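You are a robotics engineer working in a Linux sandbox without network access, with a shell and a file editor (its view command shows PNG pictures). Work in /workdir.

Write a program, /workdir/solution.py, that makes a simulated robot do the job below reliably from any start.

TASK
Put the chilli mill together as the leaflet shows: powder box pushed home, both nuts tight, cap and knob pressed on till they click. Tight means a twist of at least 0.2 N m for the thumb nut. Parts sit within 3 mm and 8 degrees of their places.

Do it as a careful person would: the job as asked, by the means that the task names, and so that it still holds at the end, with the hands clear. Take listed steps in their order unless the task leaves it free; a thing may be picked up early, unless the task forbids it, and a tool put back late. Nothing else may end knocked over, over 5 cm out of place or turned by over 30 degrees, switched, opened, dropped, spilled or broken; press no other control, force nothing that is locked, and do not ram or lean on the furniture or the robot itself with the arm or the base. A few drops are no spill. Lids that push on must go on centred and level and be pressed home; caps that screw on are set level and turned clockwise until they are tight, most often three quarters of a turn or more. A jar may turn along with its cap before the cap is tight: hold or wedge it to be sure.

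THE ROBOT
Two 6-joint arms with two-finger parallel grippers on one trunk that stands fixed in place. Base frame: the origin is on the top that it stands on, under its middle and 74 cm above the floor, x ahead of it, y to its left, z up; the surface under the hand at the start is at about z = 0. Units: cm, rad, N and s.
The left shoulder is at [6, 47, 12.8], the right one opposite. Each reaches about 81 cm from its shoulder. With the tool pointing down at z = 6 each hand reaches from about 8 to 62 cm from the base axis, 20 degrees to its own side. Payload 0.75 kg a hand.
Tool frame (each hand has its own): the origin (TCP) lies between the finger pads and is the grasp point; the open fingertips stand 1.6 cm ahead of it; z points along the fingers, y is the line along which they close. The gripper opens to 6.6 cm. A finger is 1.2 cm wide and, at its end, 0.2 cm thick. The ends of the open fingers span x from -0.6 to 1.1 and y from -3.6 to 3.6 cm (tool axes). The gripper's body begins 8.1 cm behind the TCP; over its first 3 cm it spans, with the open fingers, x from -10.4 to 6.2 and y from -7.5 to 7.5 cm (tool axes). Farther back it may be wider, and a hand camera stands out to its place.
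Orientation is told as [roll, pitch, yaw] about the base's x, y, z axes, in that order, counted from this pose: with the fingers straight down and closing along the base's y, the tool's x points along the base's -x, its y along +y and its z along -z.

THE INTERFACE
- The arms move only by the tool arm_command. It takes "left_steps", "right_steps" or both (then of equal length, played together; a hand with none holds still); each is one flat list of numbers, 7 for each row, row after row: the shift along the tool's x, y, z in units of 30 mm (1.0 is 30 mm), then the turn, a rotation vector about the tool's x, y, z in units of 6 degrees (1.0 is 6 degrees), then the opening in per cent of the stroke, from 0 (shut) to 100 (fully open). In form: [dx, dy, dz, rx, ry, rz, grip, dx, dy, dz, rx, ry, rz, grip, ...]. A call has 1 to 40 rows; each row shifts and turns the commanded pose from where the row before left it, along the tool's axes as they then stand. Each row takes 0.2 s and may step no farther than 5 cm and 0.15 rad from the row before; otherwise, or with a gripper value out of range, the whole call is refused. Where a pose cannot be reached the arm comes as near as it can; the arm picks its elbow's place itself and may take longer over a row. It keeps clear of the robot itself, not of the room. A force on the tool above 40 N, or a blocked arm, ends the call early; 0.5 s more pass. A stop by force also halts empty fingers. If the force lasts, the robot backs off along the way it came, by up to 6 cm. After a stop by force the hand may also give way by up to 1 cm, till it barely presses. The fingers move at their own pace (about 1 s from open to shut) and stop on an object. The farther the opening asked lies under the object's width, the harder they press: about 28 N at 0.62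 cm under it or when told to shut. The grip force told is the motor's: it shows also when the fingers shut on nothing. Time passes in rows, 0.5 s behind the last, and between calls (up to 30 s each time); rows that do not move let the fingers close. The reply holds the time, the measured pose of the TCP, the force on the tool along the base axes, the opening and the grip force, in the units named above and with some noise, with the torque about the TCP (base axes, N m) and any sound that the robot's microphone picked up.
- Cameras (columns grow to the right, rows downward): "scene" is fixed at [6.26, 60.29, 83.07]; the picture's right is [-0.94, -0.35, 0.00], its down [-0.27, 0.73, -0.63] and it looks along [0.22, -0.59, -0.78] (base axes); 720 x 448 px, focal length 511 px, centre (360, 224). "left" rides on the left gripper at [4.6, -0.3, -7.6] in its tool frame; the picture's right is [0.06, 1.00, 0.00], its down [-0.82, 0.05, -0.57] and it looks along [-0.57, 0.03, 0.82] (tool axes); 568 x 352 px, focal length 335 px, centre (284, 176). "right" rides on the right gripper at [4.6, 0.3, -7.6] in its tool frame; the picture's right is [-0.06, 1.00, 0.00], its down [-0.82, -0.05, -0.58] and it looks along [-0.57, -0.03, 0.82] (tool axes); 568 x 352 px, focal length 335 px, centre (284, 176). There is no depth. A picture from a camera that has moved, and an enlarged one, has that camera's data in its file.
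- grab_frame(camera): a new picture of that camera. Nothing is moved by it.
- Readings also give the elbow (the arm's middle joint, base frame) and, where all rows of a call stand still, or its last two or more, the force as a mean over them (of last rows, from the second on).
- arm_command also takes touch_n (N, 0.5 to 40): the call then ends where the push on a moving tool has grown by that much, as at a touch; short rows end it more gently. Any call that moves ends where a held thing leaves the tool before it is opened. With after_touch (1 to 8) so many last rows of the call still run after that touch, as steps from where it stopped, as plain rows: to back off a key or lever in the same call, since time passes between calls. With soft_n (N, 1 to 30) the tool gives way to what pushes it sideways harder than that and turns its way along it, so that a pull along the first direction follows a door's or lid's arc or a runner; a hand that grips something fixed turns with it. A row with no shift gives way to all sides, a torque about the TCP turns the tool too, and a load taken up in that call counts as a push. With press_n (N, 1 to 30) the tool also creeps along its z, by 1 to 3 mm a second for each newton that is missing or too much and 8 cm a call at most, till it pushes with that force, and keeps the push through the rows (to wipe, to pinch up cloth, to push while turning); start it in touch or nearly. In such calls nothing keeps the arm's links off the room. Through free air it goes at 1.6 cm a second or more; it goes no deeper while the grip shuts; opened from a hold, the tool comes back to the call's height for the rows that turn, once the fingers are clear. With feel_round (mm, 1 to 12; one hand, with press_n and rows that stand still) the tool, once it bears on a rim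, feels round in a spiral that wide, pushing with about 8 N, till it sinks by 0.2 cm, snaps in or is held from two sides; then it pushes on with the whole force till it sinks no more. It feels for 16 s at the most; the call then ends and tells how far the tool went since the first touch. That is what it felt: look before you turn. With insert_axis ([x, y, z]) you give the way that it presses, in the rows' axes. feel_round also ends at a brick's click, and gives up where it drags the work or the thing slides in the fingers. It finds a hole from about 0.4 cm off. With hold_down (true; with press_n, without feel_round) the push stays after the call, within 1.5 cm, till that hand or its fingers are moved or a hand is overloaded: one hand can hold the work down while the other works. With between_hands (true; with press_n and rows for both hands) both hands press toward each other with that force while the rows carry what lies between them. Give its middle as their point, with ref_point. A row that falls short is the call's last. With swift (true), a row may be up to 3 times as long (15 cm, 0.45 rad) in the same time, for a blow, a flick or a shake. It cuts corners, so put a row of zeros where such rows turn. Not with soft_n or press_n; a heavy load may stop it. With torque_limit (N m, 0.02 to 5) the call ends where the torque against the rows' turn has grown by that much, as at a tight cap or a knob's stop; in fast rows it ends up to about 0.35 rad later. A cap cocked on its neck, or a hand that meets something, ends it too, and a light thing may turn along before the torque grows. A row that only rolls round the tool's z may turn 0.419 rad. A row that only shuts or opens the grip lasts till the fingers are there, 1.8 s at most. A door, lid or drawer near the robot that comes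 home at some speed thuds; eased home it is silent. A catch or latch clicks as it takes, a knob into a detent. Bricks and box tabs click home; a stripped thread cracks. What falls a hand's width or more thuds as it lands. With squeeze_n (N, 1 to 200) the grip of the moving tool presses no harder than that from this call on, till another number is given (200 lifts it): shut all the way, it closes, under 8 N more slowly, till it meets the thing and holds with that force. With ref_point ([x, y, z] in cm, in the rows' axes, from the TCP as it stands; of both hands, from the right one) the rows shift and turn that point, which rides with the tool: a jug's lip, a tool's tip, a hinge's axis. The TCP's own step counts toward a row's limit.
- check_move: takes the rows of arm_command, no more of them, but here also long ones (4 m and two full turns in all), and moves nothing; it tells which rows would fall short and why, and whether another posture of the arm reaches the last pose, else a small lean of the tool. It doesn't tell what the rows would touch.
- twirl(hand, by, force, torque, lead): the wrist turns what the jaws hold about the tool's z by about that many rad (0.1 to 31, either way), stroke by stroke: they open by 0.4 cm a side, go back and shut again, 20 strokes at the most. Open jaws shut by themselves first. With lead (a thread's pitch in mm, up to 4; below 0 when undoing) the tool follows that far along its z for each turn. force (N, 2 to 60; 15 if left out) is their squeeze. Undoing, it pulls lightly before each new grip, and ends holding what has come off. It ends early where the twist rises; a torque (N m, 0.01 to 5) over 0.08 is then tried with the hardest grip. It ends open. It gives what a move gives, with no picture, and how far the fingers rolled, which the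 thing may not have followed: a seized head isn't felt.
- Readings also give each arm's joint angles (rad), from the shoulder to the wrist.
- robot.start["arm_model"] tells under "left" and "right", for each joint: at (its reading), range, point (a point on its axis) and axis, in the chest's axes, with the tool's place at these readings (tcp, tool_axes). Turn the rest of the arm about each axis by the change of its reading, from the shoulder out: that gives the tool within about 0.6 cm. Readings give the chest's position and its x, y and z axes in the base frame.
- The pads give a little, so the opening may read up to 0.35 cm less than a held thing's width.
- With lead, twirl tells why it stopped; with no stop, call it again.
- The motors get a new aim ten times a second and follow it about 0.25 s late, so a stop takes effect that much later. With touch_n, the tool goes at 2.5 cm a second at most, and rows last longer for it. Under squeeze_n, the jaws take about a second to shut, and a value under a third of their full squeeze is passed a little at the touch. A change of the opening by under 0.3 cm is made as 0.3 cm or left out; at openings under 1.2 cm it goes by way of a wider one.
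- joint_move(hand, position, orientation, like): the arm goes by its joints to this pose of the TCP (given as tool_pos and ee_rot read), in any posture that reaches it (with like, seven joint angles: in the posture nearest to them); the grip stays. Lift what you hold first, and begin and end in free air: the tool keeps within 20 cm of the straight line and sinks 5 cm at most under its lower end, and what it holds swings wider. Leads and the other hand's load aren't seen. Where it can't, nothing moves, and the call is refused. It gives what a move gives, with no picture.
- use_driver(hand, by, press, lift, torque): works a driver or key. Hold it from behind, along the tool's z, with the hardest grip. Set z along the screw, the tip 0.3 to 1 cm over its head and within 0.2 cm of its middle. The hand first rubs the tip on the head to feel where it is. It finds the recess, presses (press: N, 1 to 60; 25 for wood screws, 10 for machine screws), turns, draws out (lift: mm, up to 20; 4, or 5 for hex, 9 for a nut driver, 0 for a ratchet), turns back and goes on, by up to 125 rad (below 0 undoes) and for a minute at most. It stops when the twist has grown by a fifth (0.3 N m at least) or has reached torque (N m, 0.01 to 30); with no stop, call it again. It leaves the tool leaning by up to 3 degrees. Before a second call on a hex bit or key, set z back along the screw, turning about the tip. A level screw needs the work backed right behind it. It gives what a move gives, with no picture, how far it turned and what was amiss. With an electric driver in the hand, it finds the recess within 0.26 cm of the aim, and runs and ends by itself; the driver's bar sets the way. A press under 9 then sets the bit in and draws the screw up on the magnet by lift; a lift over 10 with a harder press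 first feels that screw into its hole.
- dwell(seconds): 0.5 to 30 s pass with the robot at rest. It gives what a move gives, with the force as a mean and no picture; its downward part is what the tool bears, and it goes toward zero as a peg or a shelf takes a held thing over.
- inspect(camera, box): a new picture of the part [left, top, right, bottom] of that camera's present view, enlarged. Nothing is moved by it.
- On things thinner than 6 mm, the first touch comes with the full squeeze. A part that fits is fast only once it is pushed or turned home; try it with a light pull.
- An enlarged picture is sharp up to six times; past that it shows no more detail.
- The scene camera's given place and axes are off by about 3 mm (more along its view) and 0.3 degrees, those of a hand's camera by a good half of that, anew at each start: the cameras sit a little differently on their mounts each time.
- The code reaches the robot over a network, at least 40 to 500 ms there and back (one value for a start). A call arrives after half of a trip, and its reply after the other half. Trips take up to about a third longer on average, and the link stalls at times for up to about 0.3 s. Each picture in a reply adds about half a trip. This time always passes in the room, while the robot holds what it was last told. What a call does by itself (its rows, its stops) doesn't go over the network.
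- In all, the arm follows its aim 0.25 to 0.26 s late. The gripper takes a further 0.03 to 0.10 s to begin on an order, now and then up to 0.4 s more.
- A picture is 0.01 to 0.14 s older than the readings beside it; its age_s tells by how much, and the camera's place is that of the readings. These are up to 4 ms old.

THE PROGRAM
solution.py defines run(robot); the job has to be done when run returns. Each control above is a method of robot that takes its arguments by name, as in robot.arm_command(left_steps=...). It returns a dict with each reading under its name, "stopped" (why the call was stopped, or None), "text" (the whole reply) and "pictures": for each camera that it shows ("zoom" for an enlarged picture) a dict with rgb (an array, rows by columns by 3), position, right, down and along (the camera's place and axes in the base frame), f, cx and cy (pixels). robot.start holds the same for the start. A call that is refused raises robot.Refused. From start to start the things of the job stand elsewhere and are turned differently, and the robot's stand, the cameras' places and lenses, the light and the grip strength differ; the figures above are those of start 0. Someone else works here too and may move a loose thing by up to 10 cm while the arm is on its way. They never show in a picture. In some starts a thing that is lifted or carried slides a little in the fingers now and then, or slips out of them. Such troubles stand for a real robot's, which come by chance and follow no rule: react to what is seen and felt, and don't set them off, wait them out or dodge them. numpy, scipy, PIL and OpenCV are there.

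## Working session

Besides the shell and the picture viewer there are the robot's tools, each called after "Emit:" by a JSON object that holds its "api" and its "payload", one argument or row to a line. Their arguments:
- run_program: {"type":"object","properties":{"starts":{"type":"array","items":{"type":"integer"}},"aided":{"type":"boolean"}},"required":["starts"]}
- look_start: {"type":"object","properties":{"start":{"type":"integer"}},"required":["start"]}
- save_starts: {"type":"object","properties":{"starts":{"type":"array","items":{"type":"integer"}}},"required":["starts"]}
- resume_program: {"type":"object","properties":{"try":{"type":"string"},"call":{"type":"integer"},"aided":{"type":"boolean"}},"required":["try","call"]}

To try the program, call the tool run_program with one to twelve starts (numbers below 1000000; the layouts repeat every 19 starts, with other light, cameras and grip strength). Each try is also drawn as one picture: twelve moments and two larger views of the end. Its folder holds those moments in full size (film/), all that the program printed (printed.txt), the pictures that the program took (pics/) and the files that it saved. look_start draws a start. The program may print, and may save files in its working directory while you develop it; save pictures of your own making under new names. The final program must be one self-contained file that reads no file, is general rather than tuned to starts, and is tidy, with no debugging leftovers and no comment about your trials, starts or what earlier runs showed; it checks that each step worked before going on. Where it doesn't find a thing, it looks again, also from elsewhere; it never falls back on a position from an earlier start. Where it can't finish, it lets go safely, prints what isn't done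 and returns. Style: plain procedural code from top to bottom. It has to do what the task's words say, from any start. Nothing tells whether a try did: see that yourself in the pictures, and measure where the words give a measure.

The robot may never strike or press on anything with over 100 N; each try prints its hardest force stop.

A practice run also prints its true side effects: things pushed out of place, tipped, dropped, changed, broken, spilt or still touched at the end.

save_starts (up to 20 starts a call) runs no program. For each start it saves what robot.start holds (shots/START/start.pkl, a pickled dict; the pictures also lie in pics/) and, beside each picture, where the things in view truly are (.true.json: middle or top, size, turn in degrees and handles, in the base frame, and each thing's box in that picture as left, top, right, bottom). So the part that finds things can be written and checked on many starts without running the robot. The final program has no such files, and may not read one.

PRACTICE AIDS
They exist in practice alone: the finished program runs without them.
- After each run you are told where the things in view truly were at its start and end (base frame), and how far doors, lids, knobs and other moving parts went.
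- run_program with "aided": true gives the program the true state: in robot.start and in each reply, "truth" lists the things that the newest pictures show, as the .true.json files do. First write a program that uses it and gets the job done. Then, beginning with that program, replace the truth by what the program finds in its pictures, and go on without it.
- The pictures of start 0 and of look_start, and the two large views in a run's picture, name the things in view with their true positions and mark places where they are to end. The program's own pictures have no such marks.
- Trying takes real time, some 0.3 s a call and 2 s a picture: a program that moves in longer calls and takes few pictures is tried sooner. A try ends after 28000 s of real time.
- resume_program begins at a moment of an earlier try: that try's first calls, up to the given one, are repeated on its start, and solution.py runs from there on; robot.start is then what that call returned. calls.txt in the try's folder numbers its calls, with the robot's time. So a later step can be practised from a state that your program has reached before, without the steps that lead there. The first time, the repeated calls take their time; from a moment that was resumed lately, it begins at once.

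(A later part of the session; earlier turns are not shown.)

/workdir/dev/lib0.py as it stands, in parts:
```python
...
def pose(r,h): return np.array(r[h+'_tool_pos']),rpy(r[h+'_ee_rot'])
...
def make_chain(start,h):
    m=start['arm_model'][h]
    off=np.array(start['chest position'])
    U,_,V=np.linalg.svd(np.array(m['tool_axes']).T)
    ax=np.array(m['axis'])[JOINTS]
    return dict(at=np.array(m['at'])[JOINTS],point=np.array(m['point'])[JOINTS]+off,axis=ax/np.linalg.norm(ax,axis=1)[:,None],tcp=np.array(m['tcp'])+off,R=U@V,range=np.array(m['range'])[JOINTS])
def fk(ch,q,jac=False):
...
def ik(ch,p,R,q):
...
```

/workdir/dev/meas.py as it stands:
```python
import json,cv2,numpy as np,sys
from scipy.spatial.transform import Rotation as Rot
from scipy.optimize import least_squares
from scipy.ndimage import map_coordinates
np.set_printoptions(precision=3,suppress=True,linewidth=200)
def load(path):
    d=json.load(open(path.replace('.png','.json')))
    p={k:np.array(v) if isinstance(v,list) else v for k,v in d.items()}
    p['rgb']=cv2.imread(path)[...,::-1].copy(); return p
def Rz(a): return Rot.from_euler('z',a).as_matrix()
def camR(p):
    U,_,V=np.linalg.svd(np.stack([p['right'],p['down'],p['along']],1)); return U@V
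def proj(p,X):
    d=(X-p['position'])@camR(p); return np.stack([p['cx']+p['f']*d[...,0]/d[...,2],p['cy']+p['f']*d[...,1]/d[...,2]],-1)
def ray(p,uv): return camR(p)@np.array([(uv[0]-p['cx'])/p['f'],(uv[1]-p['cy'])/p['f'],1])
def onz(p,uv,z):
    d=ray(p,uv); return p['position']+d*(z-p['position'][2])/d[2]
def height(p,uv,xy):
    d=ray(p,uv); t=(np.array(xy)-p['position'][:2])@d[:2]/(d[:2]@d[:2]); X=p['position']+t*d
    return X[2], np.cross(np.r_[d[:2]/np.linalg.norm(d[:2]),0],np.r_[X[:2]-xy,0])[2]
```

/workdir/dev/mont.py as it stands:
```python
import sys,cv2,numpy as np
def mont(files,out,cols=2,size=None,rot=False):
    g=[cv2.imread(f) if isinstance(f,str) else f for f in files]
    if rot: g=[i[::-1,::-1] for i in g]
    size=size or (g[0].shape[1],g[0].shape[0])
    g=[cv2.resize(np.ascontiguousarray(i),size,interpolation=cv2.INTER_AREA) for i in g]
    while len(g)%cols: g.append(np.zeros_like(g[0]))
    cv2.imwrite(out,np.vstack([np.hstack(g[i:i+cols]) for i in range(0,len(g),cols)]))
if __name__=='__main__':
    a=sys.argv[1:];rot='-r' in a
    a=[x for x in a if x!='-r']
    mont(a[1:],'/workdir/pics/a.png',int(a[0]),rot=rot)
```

View /workdir/pics/a.png

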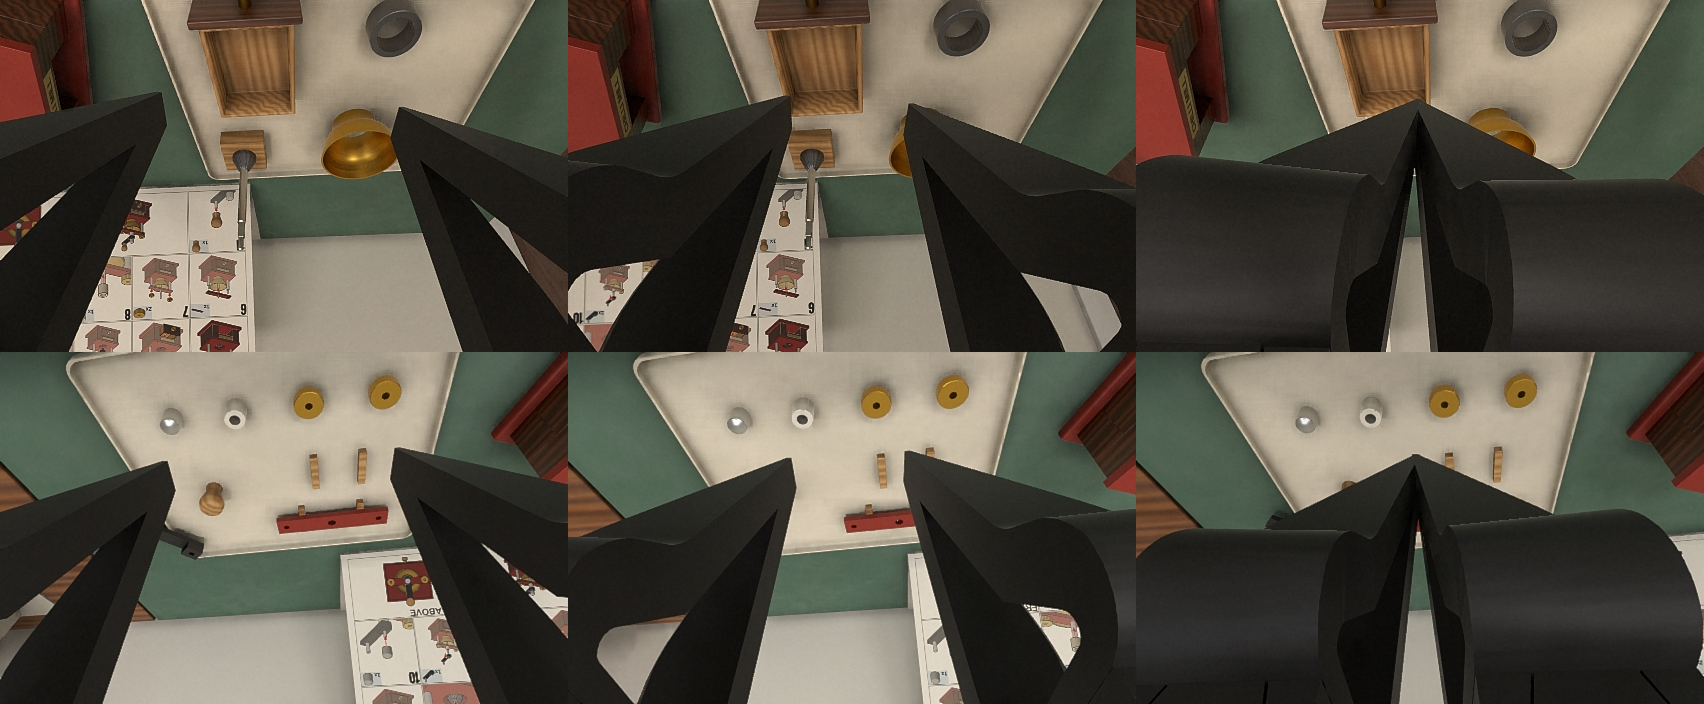

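```bash
cd /workdir/dev; python3 - <<'E'
from meas import *
from lib0 import pose
import pickle
st,log=pickle.load(open('/workdir/runs/007_start18/log.pkl','rb'))
def toolcam(i):
    h,_,_,r,p=log[i];t,R=pose(r,h);q=dict(p)
    q['position']=R.T@(p['position']-t)
    for k in('right','down','along'): q[k]=R.T@p[k]
    return q
for i in (12,29): print(toolcam(i)['position'],camR(toolcam(i)).T)
def ony(i,uv,y):
    p=toolcam(i);d=ray(p,uv);return p['position']+d*(y-p['position'][1])/d[1]
print('L',[ony(12,uv,-3.3) for uv in [(160,92),(166,126),(80,352),(135,145),(35,352)]])
print('L',[ony(12,uv,3.3) for uv in [(399,107),(391,141),(462,352),(421,160),(505,352)]])
print('R',[ony(29,uv,-3.3) for uv in [(167,110),(175,138),(107,352)]])
print('R',[ony(29,uv,3.3) for uv in [(396,96),(391,127),(478,352)]])
# outer silhouette per opening
for i in (12,13,14,15,16,29,30,31,32,33):
    g=cv2.blur(log[i][4]['rgb'].max(2),(3,3))<52
    n,lab=cv2.connectedComponents(g.astype('u1'));m=np.isin(lab,[l for l in np.unique(lab[300:]) if l])
    print(i,log[i][3][log[i][0]+'_width'],[int(np.argmax(m[:,c])) for c in range(4,568,40)])
E
```

```text
[ 4.651 -0.25  -7.595] [[ 0.06   0.998  0.001]
 [-0.816  0.049 -0.576]
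 [-0.575  0.034  0.818]]
[ 4.583  0.412 -7.669] [[-0.059  0.998 -0.001]
 [-0.816 -0.049 -0.576]
 [-0.575 -0.033  0.817]]
L [array([ 1.207, -3.3  ,  0.844]), array([ 0.197, -3.3  ,  0.89 ]), array([-1.142, -3.3  , -4.727]), array([ 0.778, -3.3  , -1.185]), array([-0.039, -3.3  , -5.292])]
L [array([0.911, 3.3  , 1.473]), array([-0.151,  3.3  ,  1.367]), array([-1.191,  3.3  , -4.496]), array([ 0.525,  3.3  , -0.774]), array([-0.112,  3.3  , -5.048])]
R [array([ 0.657, -3.3  ,  1.612]), array([-0.295, -3.3  ,  1.624]), array([-1.57, -3.3 , -4.41])]
R [array([0.875, 3.3  , 1.171]), array([-0.108,  3.3  ,  1.232]), array([-1.198,  3.3  , -4.806])]
12 6.59 [123, 0, 0, 99, 112, 0, 0, 0, 0, 0, 110, 130, 133, 145, 157]
13 5.0 [136, 0, 0, 108, 105, 0, 0, 0, 0, 0, 126, 130, 143, 156, 169]
14 3.3 [153, 0, 102, 120, 110, 100, 0, 0, 0, 119, 127, 142, 156, 171, 186]
15 1.6 [159, 163, 150, 137, 125, 112, 107, 0, 119, 142, 141, 158, 174, 187, 186]
16 0.0 [164, 158, 161, 166, 146, 131, 115, 113, 129, 142, 161, 184, 183, 182, 193]
29 6.59 [113, 147, 134, 122, 110, 0, 0, 0, 0, 0, 100, 112, 115, 124, 133]
30 5.0 [113, 153, 144, 130, 118, 0, 0, 0, 0, 0, 107, 116, 126, 136, 146]
31 3.3 [114, 154, 157, 142, 128, 119, 0, 0, 0, 121, 119, 130, 141, 154, 160]
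32 1.6 [183, 183, 174, 157, 141, 124, 145, 0, 119, 121, 134, 148, 163, 159, 155]
33 0.0 [203, 180, 179, 179, 159, 140, 121, 106, 122, 140, 157, 163, 159, 176, 281]
```

```bash
mkdir -p /workdir/src; cd /workdir/src; cat > 10_geometry.py <<'E'
# ---------------------------------------------------------------- geometry

UP = np.array([0.0, 0.0, 1.0])


def turn(vector):
    return Rotation.from_rotvec(vector).as_matrix()


def turn_of(matrix):
    return Rotation.from_matrix(matrix).as_rotvec()


def frame(origin=(0, 0, 0), axes=None, yaw=0.0):
    pose = np.eye(4)
    pose[:3, :3] = turn(yaw * UP) if axes is None else axes
    pose[:3, 3] = origin
    return pose


def inverse(pose):
    return frame(-pose[:3, :3].T @ pose[:3, 3], pose[:3, :3].T)


def carry(pose, points):
    return np.asarray(points, float) @ pose[:3, :3].T + pose[:3, 3]


def shifted(pose, shift):
    return frame(shift) @ pose


def twisted(pose, twist):
    """The pose shifted by twist[:3] and turned about its own origin by twist[3:]."""
    return frame(pose[:3, 3] + twist[:3], turn(twist[3:]) @ pose[:3, :3])


def twist_between(first, second):
    return np.r_[second[:3, 3] - first[:3, 3], turn_of(second[:3, :3] @ first[:3, :3].T)]


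def yaw_of(pose):
    return np.arctan2(pose[1, 0] - pose[0, 1], pose[0, 0] + pose[1, 1])


def tilt_of(pose):
    return np.arccos(np.clip(abs(pose[2, 2]), 0, 1))


def wrap(angle, period=2 * np.pi):
    return (angle + period / 2) % period - period / 2


def heading(angle):
    return np.array([np.cos(angle), np.sin(angle), 0.0])


def unit(vector):
    return vector / (np.linalg.norm(vector, axis=-1, keepdims=True) + 1e-12)


def cross_matrix(v):
    return np.array([[0, -v[2], v[1]], [v[2], 0, -v[0]], [-v[1], v[0], 0]])


def square_up(axes):
    u, _, v = np.linalg.svd(axes)
    return u @ v


def lever(arm):
    """Maps a twist about one point to the same motion told about a point `arm` farther on."""
    matrix = np.eye(6)
    matrix[:3, 3:] = -cross_matrix(arm)
    return matrix


def spread(shift, angle):
    """Covariance of a twist from its standard deviations, one or three for each half."""
    return np.diag(np.r_[np.broadcast_to(shift, 3), np.broadcast_to(angle, 3)] ** 2.0)


E
cat > 30_vision.py <<'E'
# ---------------------------------------------------------------- fitting shapes to pictures

def make_view(picture, camera):
    """A picture prepared for fitting; `camera` is its true pose as far as it is known."""
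    rgb = cv2.GaussianBlur(picture["rgb"].astype(np.float32), (0, 0), 0.8)
    log = np.log(rgb + 14.0)
    red, green, blue = log[..., 0], log[..., 1], log[..., 2]
    tones = np.dstack([(red + green + blue) / 3, 1.3 * (red - green), green - blue])
    grain = np.median(np.abs(tones[2:] - tones[:-2]).reshape(-1, 3), axis=0)
    return {"rgb": picture["rgb"], "tones": tones, "camera": camera, "f": picture["f"],
            "centre": np.array([picture["cx"], picture["cy"]]),
            "scale": (0.012 + 2.0 * grain).astype(np.float32),
            "covered": np.zeros(rgb.shape[:2], np.uint8), "maps": {}}


def project(view, points):
    seen = carry(inverse(view["camera"]), points)
    return view["centre"] + view["f"] * seen[..., :2] / np.maximum(seen[..., 2:], 0.5)


def rays(view, pixels):
    flat = (np.asarray(pixels, float) - view["centre"]) / view["f"]
    return unit(np.concatenate([flat, np.ones(flat.shape[:-1] + (1,))], -1) @ view["camera"][:3, :3].T)


def on_level(view, pixels, height):
    eye, ray = view["camera"][:3, 3], rays(view, pixels)
    return eye + ray * (height - eye[2]) / np.minimum(ray[..., 2:], -0.02)


def sample(image, pixels):
    at = (pixels - 0.5).astype(np.float32)
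    return cv2.remap(image, at[..., 0], at[..., 1], cv2.INTER_LINEAR, borderMode=cv2.BORDER_REPLICATE)


def in_sight(view, pixels, margin=3):
    height, width = view["covered"].shape
    inside = np.all((pixels > margin) & (pixels < [width - margin, height - margin]), axis=-1)
    at = np.clip(pixels, 0, [width - 1, height - 1]).astype(int)
    return inside & (view["covered"][at[..., 1], at[..., 0]] == 0)


def first_hit(solids, eye, ways):
    """For each ray from `eye`: how far it gets, and the index of the solid that stops it."""
    far = np.full(len(ways), np.inf)
    which = np.full(len(ways), -1)
    with np.errstate(all="ignore"):
        for index, solid in enumerate(solids):
            if "corners" in solid:
                a, b = (solid["corners"][0] - eye) / ways, (solid["corners"][1] - eye) / ways
                enter, leave = np.minimum(a, b).max(1), np.maximum(a, b).min(1)
                reach = np.where((leave > enter) & (enter > 0), enter, np.inf)
            elif len(solid["profile"]) > 1:
                start = eye - solid["at"]
                (r0, z0), (r1, z1) = solid["profile"][:-1].T[:, :, None], solid["profile"][1:].T[:, :, None]
                t = (z0 - start[2]) / ways[:, 2]
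                radius = np.hypot(start[0] + t * ways[:, 0], start[1] + t * ways[:, 1])
                flat = (z0 == z1) & (t > 0) & (radius > np.minimum(r0, r1)) & (radius < np.maximum(r0, r1))
                reach = np.where(flat, t, np.inf).min(0)
                slope = (r1 - r0) / (z1 - z0)
                here, growth = r0 + slope * (start[2] - z0), slope * ways[:, 2]
                a = ways[:, 0] ** 2 + ways[:, 1] ** 2 - growth ** 2
                b = ways[:, :2] @ start[:2] - here * growth
                root = np.sqrt(b * b - a * (start[:2] @ start[:2] - here ** 2))
                for t in ((-b - root) / a, (-b + root) / a):
                    z = start[2] + t * ways[:, 2]
                    wall = (t > 0) & (z > np.minimum(z0, z1)) & (z < np.maximum(z0, z1))
                    reach = np.minimum(reach, np.where(wall, t, np.inf).min(0))
            else:
                continue
            which = np.where(reach < far, index, which)
            far = np.minimum(far, reach)
    return far, which


def edges_of(solid, eye, step):
    """Points on a solid's sharp edges and on its outline as seen from `eye`, with their tangents."""
    points, tangents = [np.zeros((0, 3))], [np.zeros((0, 3))]

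    def line(a, b):
        count = max(1, int(round(np.linalg.norm(b - a) / step)))
        points.append(a + (np.arange(count)[:, None] + 0.5) / count * (b - a))
        tangents.append(np.tile(unit(b - a), (count, 1)))

    if "corners" in solid:
        corners = solid["corners"]
        for axis in range(3):
            for u, v in ((0, 0), (0, 1), (1, 0), (1, 1)):
                pick = np.roll([0, u, v], axis)
                a = corners[pick, [0, 1, 2]]
                b = a.copy()
                b[axis] = corners[1, axis]
                if solid["foot"] or axis == 2 or pick[2] == 1:
                    line(a, b)
    else:
        for radius, z in solid["profile"][solid["rims"]]:
            angles = np.linspace(0, 2 * np.pi, max(12, int(2 * np.pi * radius / step)), endpoint=False)
            out = np.stack([np.cos(angles), np.sin(angles), 0 * angles], 1)
            points.append(solid["at"] + radius * out + z * UP)
            tangents.append(np.cross(UP, out))
        start = eye - solid["at"]
        distance, bearing = np.hypot(start[0], start[1]) + 1e-9, np.arctan2(start[1], start[0])
        for (r0, z0), (r1, z1) in zip(solid["profile"][:-1], solid["profile"][1:]):
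            if z1 > z0 and solid["sides"]:
                cosine = (r0 + (r1 - r0) / (z1 - z0) * (start[2] - z0)) / distance
                for side in (-1, 1) if abs(cosine) < 1 else ():
                    out = heading(bearing + side * np.arccos(cosine))
                    line(solid["at"] + r0 * out + z0 * UP, solid["at"] + r1 * out + z1 * UP)
    return np.vstack(points), np.vstack(tangents)


def visible_edges(view, shape, pose, others=(), gap=6.0):
    """The shape's edge points that the view should show, some `gap` pixels apart."""
    eye = view["camera"][:3, 3]
    near = carry(inverse(pose), eye)
    points, tangents, weights = [], [], []
    for solid in shape:
        if solid["weight"] > 0:
            p, t = edges_of(solid, near, gap * np.linalg.norm(near - solid["middle"]) / view["f"])
            points.append(p)
            tangents.append(t)
            weights.append(np.full(len(p), solid["weight"]))
    points, tangents, weights = carry(pose, np.vstack(points)), np.vstack(tangents) @ pose[:3, :3].T, np.concatenate(weights)
    pixels = project(view, points)
    along = project(view, points + 0.01 * tangents) - pixels
    distance = np.linalg.norm(points - eye, axis=1)
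    weights = weights * np.clip(np.linalg.norm(along, axis=1) * distance / (0.01 * view["f"]), 0, 1)
    keep = in_sight(view, pixels) & ((points - eye) @ view["camera"][:3, 2] > 2.0)
    points, pixels, distance, weights = points[keep], pixels[keep], distance[keep], weights[keep]
    normals = unit(along[keep])[:, ::-1] * [1, -1]
    sides = [rays(view, pixels + side * normals) for side in (-1.2, 1.2)]
    far, which = zip(*[first_hit(shape, near, way @ pose[:3, :3]) for way in sides])
    keep = np.maximum(*far) > distance - 0.15 - 5 * distance / view["f"]
    for other, place in others:
        for way in sides:
            keep &= first_hit(other, carry(inverse(place), eye), way @ place[:3, :3])[0] > distance - 0.3
    tints = np.array([solid["tint"] for solid in shape] + [STEEL], float)
    contrast = tints[which[1]] - tints[which[0]]
    weights = weights * np.where((which[0] == which[1]) & (np.abs(np.nan_to_num(far[0] - far[1])) < 0.5), 0.6, 1.0)
    return {"points": points[keep], "pixels": pixels[keep], "normals": normals[keep],
            "weights": weights[keep], "contrast": contrast[keep]}


def pixel_motion(view, points, origin):
    """How each point's pixel moves with a twist about `origin`."""
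    axes = view["camera"][:3, :3]
    seen = (points - view["camera"][:3, 3]) @ axes
    by_shift = (axes.T[None, :2] - (seen[:, :2] / seen[:, 2:])[:, :, None] * axes[:, 2]) * (view["f"] / seen[:, 2])[:, None, None]
    return np.concatenate([by_shift, np.cross((points - origin)[:, None], by_shift)], 2)


def edge_maps(view, blur):
    """Edge strength for eight directions, and each tone's slope, both widened by `blur` pixels."""
    if blur not in view["maps"]:
        shrink = max(1, blur // 2)
        tones = view["tones"] / view["scale"]
        tones = cv2.resize(tones, None, fx=1 / min(shrink, 2), fy=1 / min(shrink, 2), interpolation=cv2.INTER_AREA)
        gx, gy = cv2.Sobel(tones, -1, 1, 0, scale=0.25), cv2.Sobel(tones, -1, 0, 1, scale=0.25)
        xx, xy, yy = (gx * gx).sum(2), (gx * gy).sum(2), (gy * gy).sum(2)
        free = cv2.resize(view["covered"], xx.shape[::-1], interpolation=cv2.INTER_NEAREST) == 0
        size = (view["covered"].shape[1] // shrink, view["covered"].shape[0] // shrink)
        strength = []
        for angle in np.arange(8) * np.pi / 8:
            c, s = float(np.cos(angle)), float(np.sin(angle))
            power = np.maximum((c * c - 3 * s * s) * xx + 8 * c * s * xy + (s * s - 3 * c * c) * yy, 0)
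            layer = cv2.resize(free * power / (power + 6), size, interpolation=cv2.INTER_AREA)
            layer = cv2.GaussianBlur(layer, (0, 0), 0.6 * blur / shrink)
            strength.append((layer - cv2.GaussianBlur(layer, (0, 0), 2.5 * blur / shrink + 2)) * (0.8 + 0.4 * blur))
        soft = cv2.GaussianBlur(cv2.resize(view["tones"], size, interpolation=cv2.INTER_AREA), (0, 0), 0.7 * blur / shrink)
        slopes = [cv2.Sobel(soft, -1, dx, 1 - dx, scale=0.3 * blur / shrink) for dx in (1, 0)]
        view["maps"][blur] = (np.array(strength), slopes, shrink)
    return view["maps"][blur]


def match(view, edges, pixels, blur):
    """How well the edges fit the picture if they lie at `pixels` (one row per trial)."""
    strength, slopes, shrink = edge_maps(view, blur)
    column = np.clip((pixels[..., 0] / shrink).astype(int), 0, strength.shape[2] - 1)
    row = np.clip((pixels[..., 1] / shrink).astype(int), 0, strength.shape[1] - 1)
    normals = edges["normals"]
    direction = np.round(np.arctan2(normals[:, 1], normals[:, 0]) * 8 / np.pi).astype(int) % 8
    score = np.minimum(strength[direction, row, column], 1.0)
    for tone in range(3):
        told = np.flatnonzero(edges["contrast"][:, tone])
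        at = row[:, told], column[:, told], tone
        step = slopes[0][at] * normals[told, 0] + slopes[1][at] * normals[told, 1]
        score[:, told] += np.clip(step / edges["contrast"][told, tone], -0.5, 1.0)
    return np.where(in_sight(view, pixels), score, 0.15) @ edges["weights"] / (edges["weights"].sum() + 1e-9)


def search(view, shape, pose, doubt, others=()):
    """The best pose within the doubt, by drawing ever narrower clouds of trials."""
    random = np.random.default_rng(0)
    guess, cloud, precision = pose, doubt, np.linalg.inv(doubt)
    for stage in range(9):
        if stage % 3 == 0:
            edges = visible_edges(view, shape, pose, others, gap=9.0)
            if len(edges["points"]) < 8:
                break
            edges = {key: value[::len(edges["points"]) // 220 + 1] for key, value in edges.items()}
        motion = pixel_motion(view, edges["points"], pose[:3, 3])
        sway = np.sqrt(np.einsum("nij,jk,nik->", motion, cloud, motion) / len(motion))
        if sway < 1.2:
            break
        twists = random.normal(size=(2500 if stage == 0 else 700, 6)) @ np.linalg.cholesky(cloud).T * 1.2
        arms = edges["points"] - pose[:3, 3]
        moved = pose[:3, 3] + twists[:, None, :3] + arms @ turn(twists[:, 3:]).transpose(0, 2, 1)
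        away = twists + twist_between(guess, pose)
        score = match(view, edges, project(view, moved), 8 if sway > 22 else 4 if sway > 7 else 2)
        score = score - 0.006 * np.einsum("ni,ij,nj->n", away, precision, away)
        best = twists[np.argsort(-score)[:20]]
        share = np.linspace(2, 0.2, 20)[:, None] / 22
        mean = (share * best).sum(0)
        cloud = 0.9 * (best - mean).T @ (share * (best - mean)) + 0.08 * cloud
        moved = twisted(pose, mean)
        edges["points"] = carry(moved @ inverse(pose), edges["points"])
        pose = moved
    return pose


def snap(view, edges, reach):
    """For each edge point: how far along its normal the picture's edge lies, and how clear it is."""
    offsets = np.arange(-reach - 1.5, reach + 1.6, 0.5)
    normals = edges["normals"]
    lines = edges["pixels"][:, None] + offsets[:, None] * normals[:, None]
    across = normals[:, None, ::-1] * [1, -1]
    profile = sum(sample(view["tones"], lines + side * across) for side in (-2.0, 0.0, 2.0)) / 3
    step = (profile[:, 4:] - profile[:, :-4]) / view["scale"]
    size = np.linalg.norm(step, axis=2)
    offsets = offsets[2:-2]
    agrees = np.einsum("nkt,nt->nk", step, unit(edges["contrast"])) / (size + 1e-6)
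    clear = size ** 2 / (size ** 2 + 5.0) * np.where(agrees < -0.3, 0.3, 1.0)
    peak = (size[:, 1:-1] >= size[:, 2:]) & (size[:, 1:-1] > size[:, :-2])
    merit = peak * (clear * (1 + 0.1 * np.log1p(size)) * np.exp(-0.8 * (offsets / reach) ** 2))[:, 1:-1]
    each, best = np.arange(len(size)), merit.argmax(1) + 1
    a, b, c = size[each, best - 1], size[each, best], size[each, best + 1]
    return offsets[best] + 0.25 * (a - c) / np.minimum(a - 2 * b + c, -1e-6), clear[each, best] * (merit.max(1) > 0)


def fit(views, shape, guess, doubt, others=(), wide=True):
    """Fit a shape's pose to the edges in the views; tells the pose, its doubt and the share of edges found."""
    pose = search(views[0], shape, guess, doubt, others) if wide else guess
    precision = np.linalg.inv(doubt)
    for reach in (5, 4, 3, 2, 2):
        rows, misses, clear, weights = [], [], [], []
        for view in views:
            edges = visible_edges(view, shape, pose, others)
            if len(edges["points"]):
                miss, seen = snap(view, edges, reach)
                rows.append(np.einsum("ni,nij->nj", edges["normals"], pixel_motion(view, edges["points"], pose[:3, 3])))
                misses.append(miss)
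                clear.append(seen)
                weights.append(edges["weights"])
        if sum(len(miss) for miss in misses) < 8:
            return {"pose": guess, "doubt": doubt, "share": 0.0, "count": 0}
        rows, misses, clear, weights = np.vstack(rows), np.concatenate(misses), np.concatenate(clear), np.concatenate(weights)
        twist = np.zeros(6)
        for _ in range(4):
            trust = weights * clear / (1 + ((misses - rows @ twist) / (0.3 * reach)) ** 2) ** 2
            normal = rows.T @ (trust[:, None] * rows) + precision
            twist = np.linalg.solve(normal, rows.T @ (trust * misses) - precision @ twist_between(guess, pose))
        pose = twisted(pose, twist)
    found = weights * clear * (np.abs(misses - rows @ twist) < 1.0)
    return {"pose": pose, "doubt": np.linalg.inv(normal), "share": found.sum() / weights.sum(), "count": found.sum()}


E
cat > 20_shapes.py <<'E'
# ---------------------------------------------------------------- the parts, in cm, each in its own frame

# Tints: the least step in lightness, redness and yellowness that a material makes against plain ground.
STEEL = (0, 0, 0)
RED = (0, 0.5, 0)
BRASS = (0, 0, 0.4)
WOOD = (0, 0.2, 0)
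BLACK = (-0.4, 0, 0)


def block(low, high, tint, weight=1.0, foot=True):
    corners = np.array([low, high], float)
    return {"corners": corners, "middle": corners.mean(0), "tint": tint, "weight": weight, "foot": foot}


def lathe(profile, rims, tint, at=(0, 0), weight=1.0, sides=True):
    """A turned solid: (radius, height) points up its outside and down its inside; `rims` are the sharp ones."""
    profile, at = np.array(profile, float), np.array([at[0], at[1], 0.0])
    return {"profile": profile, "rims": list(rims), "at": at, "middle": at + profile[:, 1].mean() * UP,
            "tint": tint, "weight": weight, "sides": sides}


def circle(radius, height, at=(0, 0), weight=1.0):
    return lathe([(radius, height)], [0], STEEL, at, weight)


POST_X = 5.6
MILL = [block((-7.5, -6.5, 0.4), (7.5, 6.5, 1.6), RED, 0.15),
        block((-6.6, -5.5, 1.6), (6.6, 5.5, 7.8), WOOD, 0.4),
        block((-6.9, -5.8, 7.8), (6.9, 5.8, 8.6), RED),
        circle(2.15, 8.61)] + [
    lathe([(0.65, 8.6), (0.65, 13.85), (0.28, 13.85), (0.28, 15.7), (0, 15.7)], [0, 1], STEEL, (x, 0))
    for x in (-POST_X, POST_X)]


E
cat > 00_head.py <<'E'
import cv2
import numpy as np
from scipy.spatial.transform import Rotation

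E
cd ../dev; cat > src.py <<'E'
import glob,pickle,sys
for _f in sorted(glob.glob('/workdir/src/*.py')): exec(compile(open(_f).read(),_f,'exec'))
np.set_printoptions(precision=2,suppress=True,linewidth=200)
np.seterr(all='ignore')
from mont import mont
def campose(p): return frame(p['position'],square_up(np.stack([p['right'],p['down'],p['along']],1)))
def overlay(view,items,k=1,gap=3):
    im=cv2.resize(np.ascontiguousarray(view['rgb'][...,::-1]),None,fx=k,fy=k,interpolation=cv2.INTER_CUBIC)
    cs,_=cv2.findContours(view['covered'],cv2.RETR_LIST,cv2.CHAIN_APPROX_SIMPLE);cv2.drawContours(im,[c*k for c in cs],-1,(255,100,0),1)
    for i,(sh,T) in enumerate(items):
        e=visible_edges(view,sh,T,[it for j,it in enumerate(items) if j!=i],gap=gap)
        for a in e['pixels']: im[int(a[1]*k),int(a[0]*k)]=[(0,255,0),(255,255,0),(255,0,255),(0,255,255)][i%4]
    return im
E
cat > an2.py <<'E'
from src import *
import lib0,time
def mask(view,tool,width):
    for s in (-1,1):
        w=s*width/2
        P=[(1.2,w-s*.2,1.6),(-0.3,w-s*.2,1.5),(-1.7,w-s*.2,-5),(-1.7,w+s*9,-5),(-0.2,w+s*9,0.6)]
        cv2.fillPoly(view['covered'],[project(view,carry(tool,P)).round().astype(np.int32)],1)
out=[];ims=[]
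for run,c,yaw in (('007_start18',[25.5,2,0],158),('006_start10',[31.2,9.5,0],-27)):
    st,log=pickle.load(open(f'/workdir/runs/{run}/log.pkl','rb'))
    if run[2]=='6': log=[('left','mill',None,l[2],l[3]) for l in log]
    G=frame(c,yaw=np.radians(yaw));E=np.eye(4);res=[]
    for h,tag,cmd,r,p in log:
        if tag!='mill': continue
        v=make_view(p,campose(p));tool=frame(*lib0.pose(r,h));mask(v,tool,r[h+'_width'])
        L=lever(G[:3,3]-tool[:3,3]);t=time.time()
        f=fit([v],MILL,G,L@spread(.5,.05)@L.T)
        true=G@inverse(f['pose'])@tool
        tw=twist_between(tool,true);q=np.array(r[h+'_joint angles'])[lib0.JOINTS]
        ch=lib0.make_chain(st,h);q=lib0.ik(ch,tool[:3,3],tool[:3,:3],q);dq=lib0.ik(ch,true[:3,3],true[:3,:3],q)-q
        print(h[0],'%.2f %3d'%(f['share'],f['count']),tw[:3],np.degrees(tw[3:]),(dq*1000).round(),q if run[2]=='7' else '', '%.2f'%(time.time()-t))
        res.append((h,q,tool,true,f['share']));ims.append(overlay(v,[(MILL,f['pose'])]))
    out.append((st['arm_model'],res))
pickle.dump(out,open('/workdir/dev/an2.pkl','wb'))
mont(ims[:24:2],'/workdir/pics/a.png',3)
E
python3 an2.py
```

```text
l 0.75 137 [ 1.02  0.75 -0.03] [ 2.36 -1.46 -4.58] [ -9.   7.  -9. -41.  31. -93.] [ 1.26  0.35  1.14 -0.    1.67  1.26] 0.25
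l 0.74 194 [ 1.08  0.65 -0.03] [ 2.4  -1.3  -4.79] [-11.  12. -14. -39.  32. -96.] [ 1.24  0.21  1.36 -0.01  1.6   0.64] 0.26
l 0.68 160 [ 1.01  0.7  -0.05] [ 2.38 -1.07 -4.81] [-12.  12. -13. -37.  29. -96.] [ 1.14  0.13  1.46 -0.    1.57 -0.06] 0.21
l 0.69 144 [ 1.01  0.54 -0.24] [ 2.94 -2.14 -4.64] [-15.  18. -16. -30.  28. -99.] [ 1.12 -0.14  1.73  0.02  1.27 -0.08] 0.15
l 0.62 151 [ 0.97  0.56 -0.03] [ 2.11 -0.5  -4.83] [ -7.  16. -18. -43.  29. -95.] [ 1.14  0.31  1.25 -0.01  1.77 -0.06] 0.22
l 0.74 169 [ 0.75  0.48 -0.11] [ 2.59 -1.02 -4.83] [ -2.  19. -23. -41.  32. -87.] [ 1.06  0.26  1.3  -0.01  1.59 -0.85] 0.21
l 0.67 142 [ 1.05  0.7  -0.06] [ 2.57 -1.03 -4.19] [-14.  15. -15. -39.  31. -94.] [ 1.13  0.04  1.36 -0.01  1.75 -0.07] 0.17
l 0.75 168 [ 0.8   0.23 -0.46] [ 3.18 -2.91 -5.14] [ -24.   25.  -17.    0.   25. -133.] [ 1.1  -0.35  2.18  0.07  0.73 -0.14] 0.17
l 0.75 169 [1.39 0.39 0.18] [ 3.05 -2.92 -3.96] [ -24.    6.   -8.  -29.   17. -105.] [ 1.48 -0.14  1.81 -0.34  1.22  0.95] 0.18
l 0.78 121 [1.32 0.62 0.44] [ 2.93 -2.14 -3.95] [-15.  -8.   8. -38.  12. -95.] [ 1.53  0.23  1.4  -0.41  1.49  1.56] 0.24
l 0.88 129 [ 0.88  0.76 -0.03] [ 2.5  -1.55 -4.64] [ -6.   7.  -9. -41.  31. -91.] [ 1.23  0.4   1.1  -0.01  1.64  1.63] 0.23
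l 0.74 137 [ 1.01  0.72 -0.01] [ 2.4  -1.52 -4.51] [ -8.   8. -11. -41.  32. -91.] [ 1.27  0.35  1.15 -0.01  1.66  1.27] 0.18
r 0.80 190 [ 0.28 -0.81  0.62] [-0.62  1.45 -2.93] [-19. -12.  -2.  22.  31.  36.] [ 1.29  0.48  0.9  -0.01  1.75  1.29] 0.20
r 0.55 107 [ 0.08 -0.9   0.15] [-0.2   0.14 -2.55] [ -9. -29.  40.   2.  -6.  36.] [ 1.27  0.36  1.14 -0.01  1.66  0.67] 0.20
r 0.72 154 [ 0.13 -0.86  0.58] [-0.44  1.77 -3.02] [-23. -13.  -1.  26.  32.  31.] [ 1.18  0.27  1.27 -0.01  1.62 -0.02] 0.18
r 0.82 170 [ 0.1  -0.79  0.45] [-0.4   2.39 -3.08] [-23.  -9.  -8.  27.  40.  33.] [ 1.17 -0.01  1.6   0.    1.27 -0.03] 0.27
r 0.69 150 [ 0.   -0.87  0.72] [-0.64  1.03 -3.14] [-16. -18.   7.  20.  28.  41.] [ 1.18  0.46  1.02 -0.01  1.85 -0.03] 0.21
r 0.70 181 [ 0.07 -0.97  0.4 ] [ 0.09  1.64 -3.04] [-23. -23.  24.  27.  11.  32.] [ 1.1   0.41  1.09 -0.01  1.67 -0.81] 0.22
r 0.79 151 [ 0.1  -0.94  0.57] [-0.6   1.54 -3.01] [-22. -12.  -3.  22.  35.  35.] [ 1.17  0.19  1.18 -0.01  1.79 -0.04] 0.18
r 0.83 160 [-0.05 -0.67  0.14] [ 0.19  2.65 -3.14] [-13. -16.   5.  20.  25.  44.] [ 1.16 -0.23  2.07  0.03  0.71 -0.06] 0.32
r 0.73 141 [ 0.27 -0.74  0.45] [-0.05  1.78 -3.73] [-17. -10. -10.  23.  37.  38.] [ 1.49 -0.01  1.66 -0.34  1.24  0.95] 0.22
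r 0.69 142 [ 0.42 -0.88  0.69] [ 0.47  1.63 -3.48] [-21. -20.   1.  28.  27.  32.] [ 1.54  0.39  1.18 -0.41  1.56  1.54] 0.18
r 0.87 116 [ 0.26 -0.81  0.64] [-0.48  1.5  -3.02] [-19. -14.   2.  23.  28.  38.] [ 1.26  0.58  0.8  -0.01  1.75  1.65] 0.18
r 0.75 185 [ 0.3  -0.84  0.65] [-0.5   1.44 -2.88] [-20. -15.   4.  23.  27.  34.] [ 1.29  0.53  0.88 -0.01  1.76  1.3 ] 0.21
l 0.81 207 [-0.22 -0.47  0.49] [-0.1  -2.63 -1.65] [ 28.  -4. -10. -40.  -8.  -2.]  0.18
l 0.82 224 [-0.21 -0.48  0.5 ] [-0.06 -2.62 -1.59] [ 28.  -3. -12. -41.  -6.  -1.]  0.18
l 0.78 218 [-0.26 -0.53  0.5 ] [ 0.01 -2.63 -1.5 ] [ 30.  -1. -16. -41.  -3.   3.]  0.18
l 0.71 210 [-0.2  -0.56  0.53] [-0.06 -2.48 -1.41] [ 27.   2. -21. -39.  -1.   2.]  0.24
l 0.72 210 [-0.23 -0.54  0.5 ] [-0.05 -2.56 -1.45] [ 29.   0. -18. -40.  -2.   3.]  0.22
l 0.71 197 [-0.25 -0.5   0.5 ] [-0.14 -2.63 -1.5 ] [ 29.  -2. -15. -40.  -4.   2.]  0.20
l 0.71 197 [-0.24 -0.56  0.49] [-0.08 -2.59 -1.4 ] [ 30.   1. -20. -40.  -2.   5.]  0.24
l 0.70 195 [-0.28 -0.53  0.48] [-0.17 -2.62 -1.47] [ 30.  -1. -17. -40.  -4.   4.]  0.29
l 0.69 193 [-0.27 -0.51  0.45] [-0.19 -2.63 -1.47] [ 30.  -2. -15. -40.  -5.   4.]  0.22
l 0.71 202 [-0.25 -0.52  0.49] [-0.19 -2.6  -1.48] [ 29.  -1. -17. -40.  -3.   3.]  0.23
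l 0.72 203 [-0.24 -0.53  0.49] [-0.13 -2.53 -1.42] [ 29.   0. -19. -39.  -2.   4.]  0.27
l 0.72 202 [-0.24 -0.54  0.5 ] [-0.06 -2.6  -1.45] [ 30.   1. -19. -40.  -1.   4.]  0.24
l 0.71 201 [-0.27 -0.51  0.5 ] [-0.09 -2.62 -1.46] [ 30.  -2. -15. -40.  -4.   4.]  0.20
l 0.72 210 [-0.23 -0.52  0.5 ] [-0.04 -2.58 -1.41] [ 29.  -0. -17. -40.  -3.   3.]  0.20
l 0.75 219 [-0.21 -0.51  0.5 ] [-0.06 -2.53 -1.56] [ 28.  -1. -16. -39.  -3.  -0.]  0.22
l 0.76 211 [-0.25 -0.54  0.53] [ 0.   -2.61 -1.51] [ 29.  -0. -17. -41.  -2.   2.]  0.21
l 0.79 209 [-0.24 -0.45  0.5 ] [-0.11 -2.61 -1.64] [ 28.  -5.  -9. -40.  -8.  -2.]  0.19
l 0.79 197 [-0.24 -0.47  0.48] [-0.08 -2.68 -1.66] [ 28.  -5.  -8. -41.  -9.  -1.]  0.19
l 0.83 193 [-0.26 -0.48  0.45] [-0.05 -2.8  -1.68] [ 30.  -6.  -5. -43. -12.  -0.]  0.20
l 0.85 184 [-0.26 -0.46  0.49] [-0.01 -2.7  -1.67] [ 29.  -6.  -6. -42. -10.  -1.]  0.17
l 0.84 170 [-0.29 -0.49  0.51] [-0.03 -2.72 -1.7 ] [ 29.  -6.  -6. -42. -10.  -1.]  0.17
l 0.85 154 [-0.32 -0.45  0.47] [-0.   -2.82 -1.72] [ 30.  -9.  -0. -44. -14.   0.]  0.23
l 0.87 142 [-0.31 -0.49  0.5 ] [ 0.05 -2.82 -1.73] [ 30.  -7.  -3. -44. -12.   0.]  0.21
l 0.85 134 [-0.31 -0.5   0.49] [ 0.12 -2.81 -1.73] [ 30.  -7.  -3. -44. -12.   0.]  0.19
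l 0.85 128 [-0.3  -0.49  0.53] [ 0.14 -2.73 -1.72] [ 29.  -7.  -4. -43. -10.  -1.]  0.16
l 0.84 127 [-0.31 -0.5   0.52] [ 0.14 -2.74 -1.72] [ 30.  -6.  -5. -43. -10.  -0.]  0.19
l 0.85 134 [-0.32 -0.5   0.5 ] [ 0.09 -2.83 -1.74] [ 30.  -7.  -3. -44. -12.   0.]  0.19
l 0.86 148 [-0.3  -0.51  0.49] [ 0.02 -2.81 -1.74] [ 30.  -7.  -3. -44. -13.  -0.]  0.21
l 0.83 162 [-0.31 -0.48  0.48] [-0.04 -2.83 -1.82] [ 30.  -8.  -1. -43. -14.  -1.]  0.24
l 0.85 186 [-0.27 -0.5   0.48] [-0.01 -2.67 -1.75] [ 28.  -5.  -7. -41. -10.  -2.]  0.17
l 0.80 200 [-0.25 -0.49  0.48] [-0.01 -2.65 -1.73] [ 28.  -5.  -8. -41.  -9.  -2.]  0.18
l 0.80 210 [-0.22 -0.49  0.46] [-0.   -2.64 -1.73] [ 28.  -4.  -9. -41.  -8.  -2.]  0.20
l 0.82 224 [-0.22 -0.53  0.5 ] [ 0.   -2.55 -1.62] [ 28.  -2. -14. -40.  -4.  -0.]  0.21
l 0.68 190 [-0.26 -0.53  0.49] [-0.23 -2.56 -1.45] [ 29.  -1. -18. -39.  -3.   4.]  0.25
l 0.85 129 [-0.3  -0.48  0.51] [ 0.1  -2.8  -1.74] [ 29.  -7.  -2. -44. -12.  -1.]  0.19
l 0.68 195 [-0.26 -0.53  0.49] [-0.09 -2.61 -1.44] [ 29.  -1. -16. -40.  -4.   4.]  0.23
l 0.84 173 [-0.25 -0.49  0.5 ] [ 0.03 -2.64 -1.67] [ 28.  -4.  -9. -41.  -8.  -1.]  0.17
l 0.77 222 [-0.25 -0.52  0.51] [-0.07 -2.6  -1.55] [ 29.  -2. -14. -40.  -4.   1.]  0.20
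l 0.81 197 [-0.23 -0.48  0.5 ] [-0.02 -2.62 -1.69] [ 28.  -4. -10. -41.  -7.  -2.]  0.21
l 0.81 217 [-0.26 -0.5   0.49] [ 0.   -2.69 -1.6 ] [ 29.  -3. -11. -42.  -7.   1.]  0.16
l 0.82 219 [-0.26 -0.49  0.49] [-0.03 -2.7  -1.58] [ 29.  -4. -10. -42.  -7.   1.]  0.19
```

```bash
cd /workdir/dev; cat > an3.py <<'E'
from src import *
import lib0
from scipy.optimize import least_squares
model,res=pickle.load(open('an2.pkl','rb'))[0]
G=frame([25.5,2,0],yaw=np.radians(158))
for sag in (0,1):
  for h in ('left','right'):
    ch=lib0.make_chain({'arm_model':model,'chest position':[0,0,12.8]},h)
    D=[r for i,r in enumerate(res) if r[0]==h and r[4]>.6]
    def rs(x,show=False):
        o=[x[:6]/.04,x[6:9]/.15,x[9:12]/.004,x[12:15]/[.1,.1,.01],x[15:]/(0.03 if sag else 1e-6)]
        for _,q,tool,true,s in D:
            p,R,J=lib0.fk(ch,q,True)
            g=np.array([0,J[2,1]/40,J[2,2]/40,J[2,3]/20,J[2,4]/20,0])
            dq=x[:6]+g*np.r_[0,x[15:19],0]
            T=frame(*lib0.fk(ch,q+dq))@frame(x[6:9],turn(x[9:12]))
            T2=twisted(G,np.r_[x[12:14],0,0,0,x[14]])@inverse(G)@true
            e=twist_between(T,T2);o.append(e/np.r_[.05,.05,.05,.004,.004,.004])
            if show and sag: print('   ',e[:3],np.degrees(e[3:]))
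        return np.concatenate(o)
    r=least_squares(rs,np.zeros(19));print(h,sag,r.cost,(r.x[:6]*1000).round(),r.x[6:9],(r.x[9:12]*1000).round(),r.x[12:15],(r.x[15:]*1000).round());rs(r.x,True)
# given camera mounts across the starts
for h in ('left','right'):
    P=[]
    for s in range(19):
        st=pickle.load(open(f'/workdir/shots/{s}/start.pkl','rb'));T=inverse(frame(*lib0.pose(st,h)))@campose(st['pictures'][h]);P.append(np.r_[T[:3,3],turn_of(T[:3,:3])*10])
    print(h,np.mean(P,0),np.std(P,0))
E
python3 an3.py
```

```text
left 0 31.63344154149365 [ -2.  -1.  -4. -41.  35. -66.] [-0.15  0.05  0.28] [2. 0. 1.] [-0.16  0.26  0.02] [ 0. -0.  0. -0.]
right 0 60.01747167256663 [-19. -10.  -6.  19.  31.  36.] [0.02 0.05 0.01] [-3.  2.  0.] [0.04 0.11 0.  ] [-0. -0.  0. -0.]
left 1 28.083278128414648 [ -2.   9. -20. -40.  37. -66.] [-0.15  0.04  0.28] [1. 1. 1.] [-0.1   0.13  0.02] [  5. -12.  10.   2.]
    [ 0.03 -0.01  0.  ] [0.16 0.   0.03]
    [ 0.03 -0.    0.01] [ 0.09  0.08 -0.04]
    [0.02 0.12 0.01] [-0.13  0.09 -0.02]
    [-0.    0.03 -0.01] [-0.07 -0.02  0.11]
    [ 0.04 -0.04 -0.07] [-0.11  0.08 -0.21]
    [-0.03 -0.05 -0.05] [-0.05 -0.05 -0.07]
    [0.04 0.08 0.01] [0.03 0.07 0.19]
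    [-0.06 -0.06 -0.08] [-0.2   0.03 -0.2 ]
    [-0.01 -0.06  0.06] [-0.08  0.19  0.09]
    [0.02 0.03 0.07] [-0.11  0.31 -0.13]
    [-0.06 -0.04  0.01] [ 0.22 -0.02 -0.04]
    [ 0.01 -0.03  0.03] [ 0.19 -0.02  0.1 ]
right 1 59.76324635224174 [-19.  -9. -10.  20.  32.  36.] [0.02 0.05 0.  ] [-3.  2.  0.] [0.05 0.14 0.  ] [-0. -4.  3.  1.]
    [ 0.02  0.02 -0.01] [-0.19  0.02  0.05]
    [ 0.08 -0.02 -0.02] [0.06 0.24 0.14]
    [0.09 0.02 0.03] [-0.12  0.28 -0.01]
    [-0.09 -0.02  0.02] [-0.03 -0.16 -0.06]
    [ 0.01 -0.06 -0.24] [0.6  0.17 0.06]
    [ 0.13 -0.04 -0.01] [-0.11  0.03 -0.05]
    [-0.18  0.02 -0.1 ] [ 0.26  0.03 -0.12]
    [-0.05  0.08  0.13] [-0.03  0.06 -0.1 ]
    [-0.01 -0.05  0.23] [0.27 0.42 0.19]
    [-0.04  0.03 -0.01] [-0.14  0.12 -0.03]
    [ 0.03 -0.02 -0.01] [-0.07  0.07  0.13]
left [ 4.65 -0.27 -7.6  -4.9  -4.61 14.6 ] [0.02 0.03 0.01 0.01 0.01 0.01]
right [ 4.64  0.3  -7.65 -4.69 -4.98 15.75] [0.11 0.08 0.03 0.02 0.01 0.01]
```

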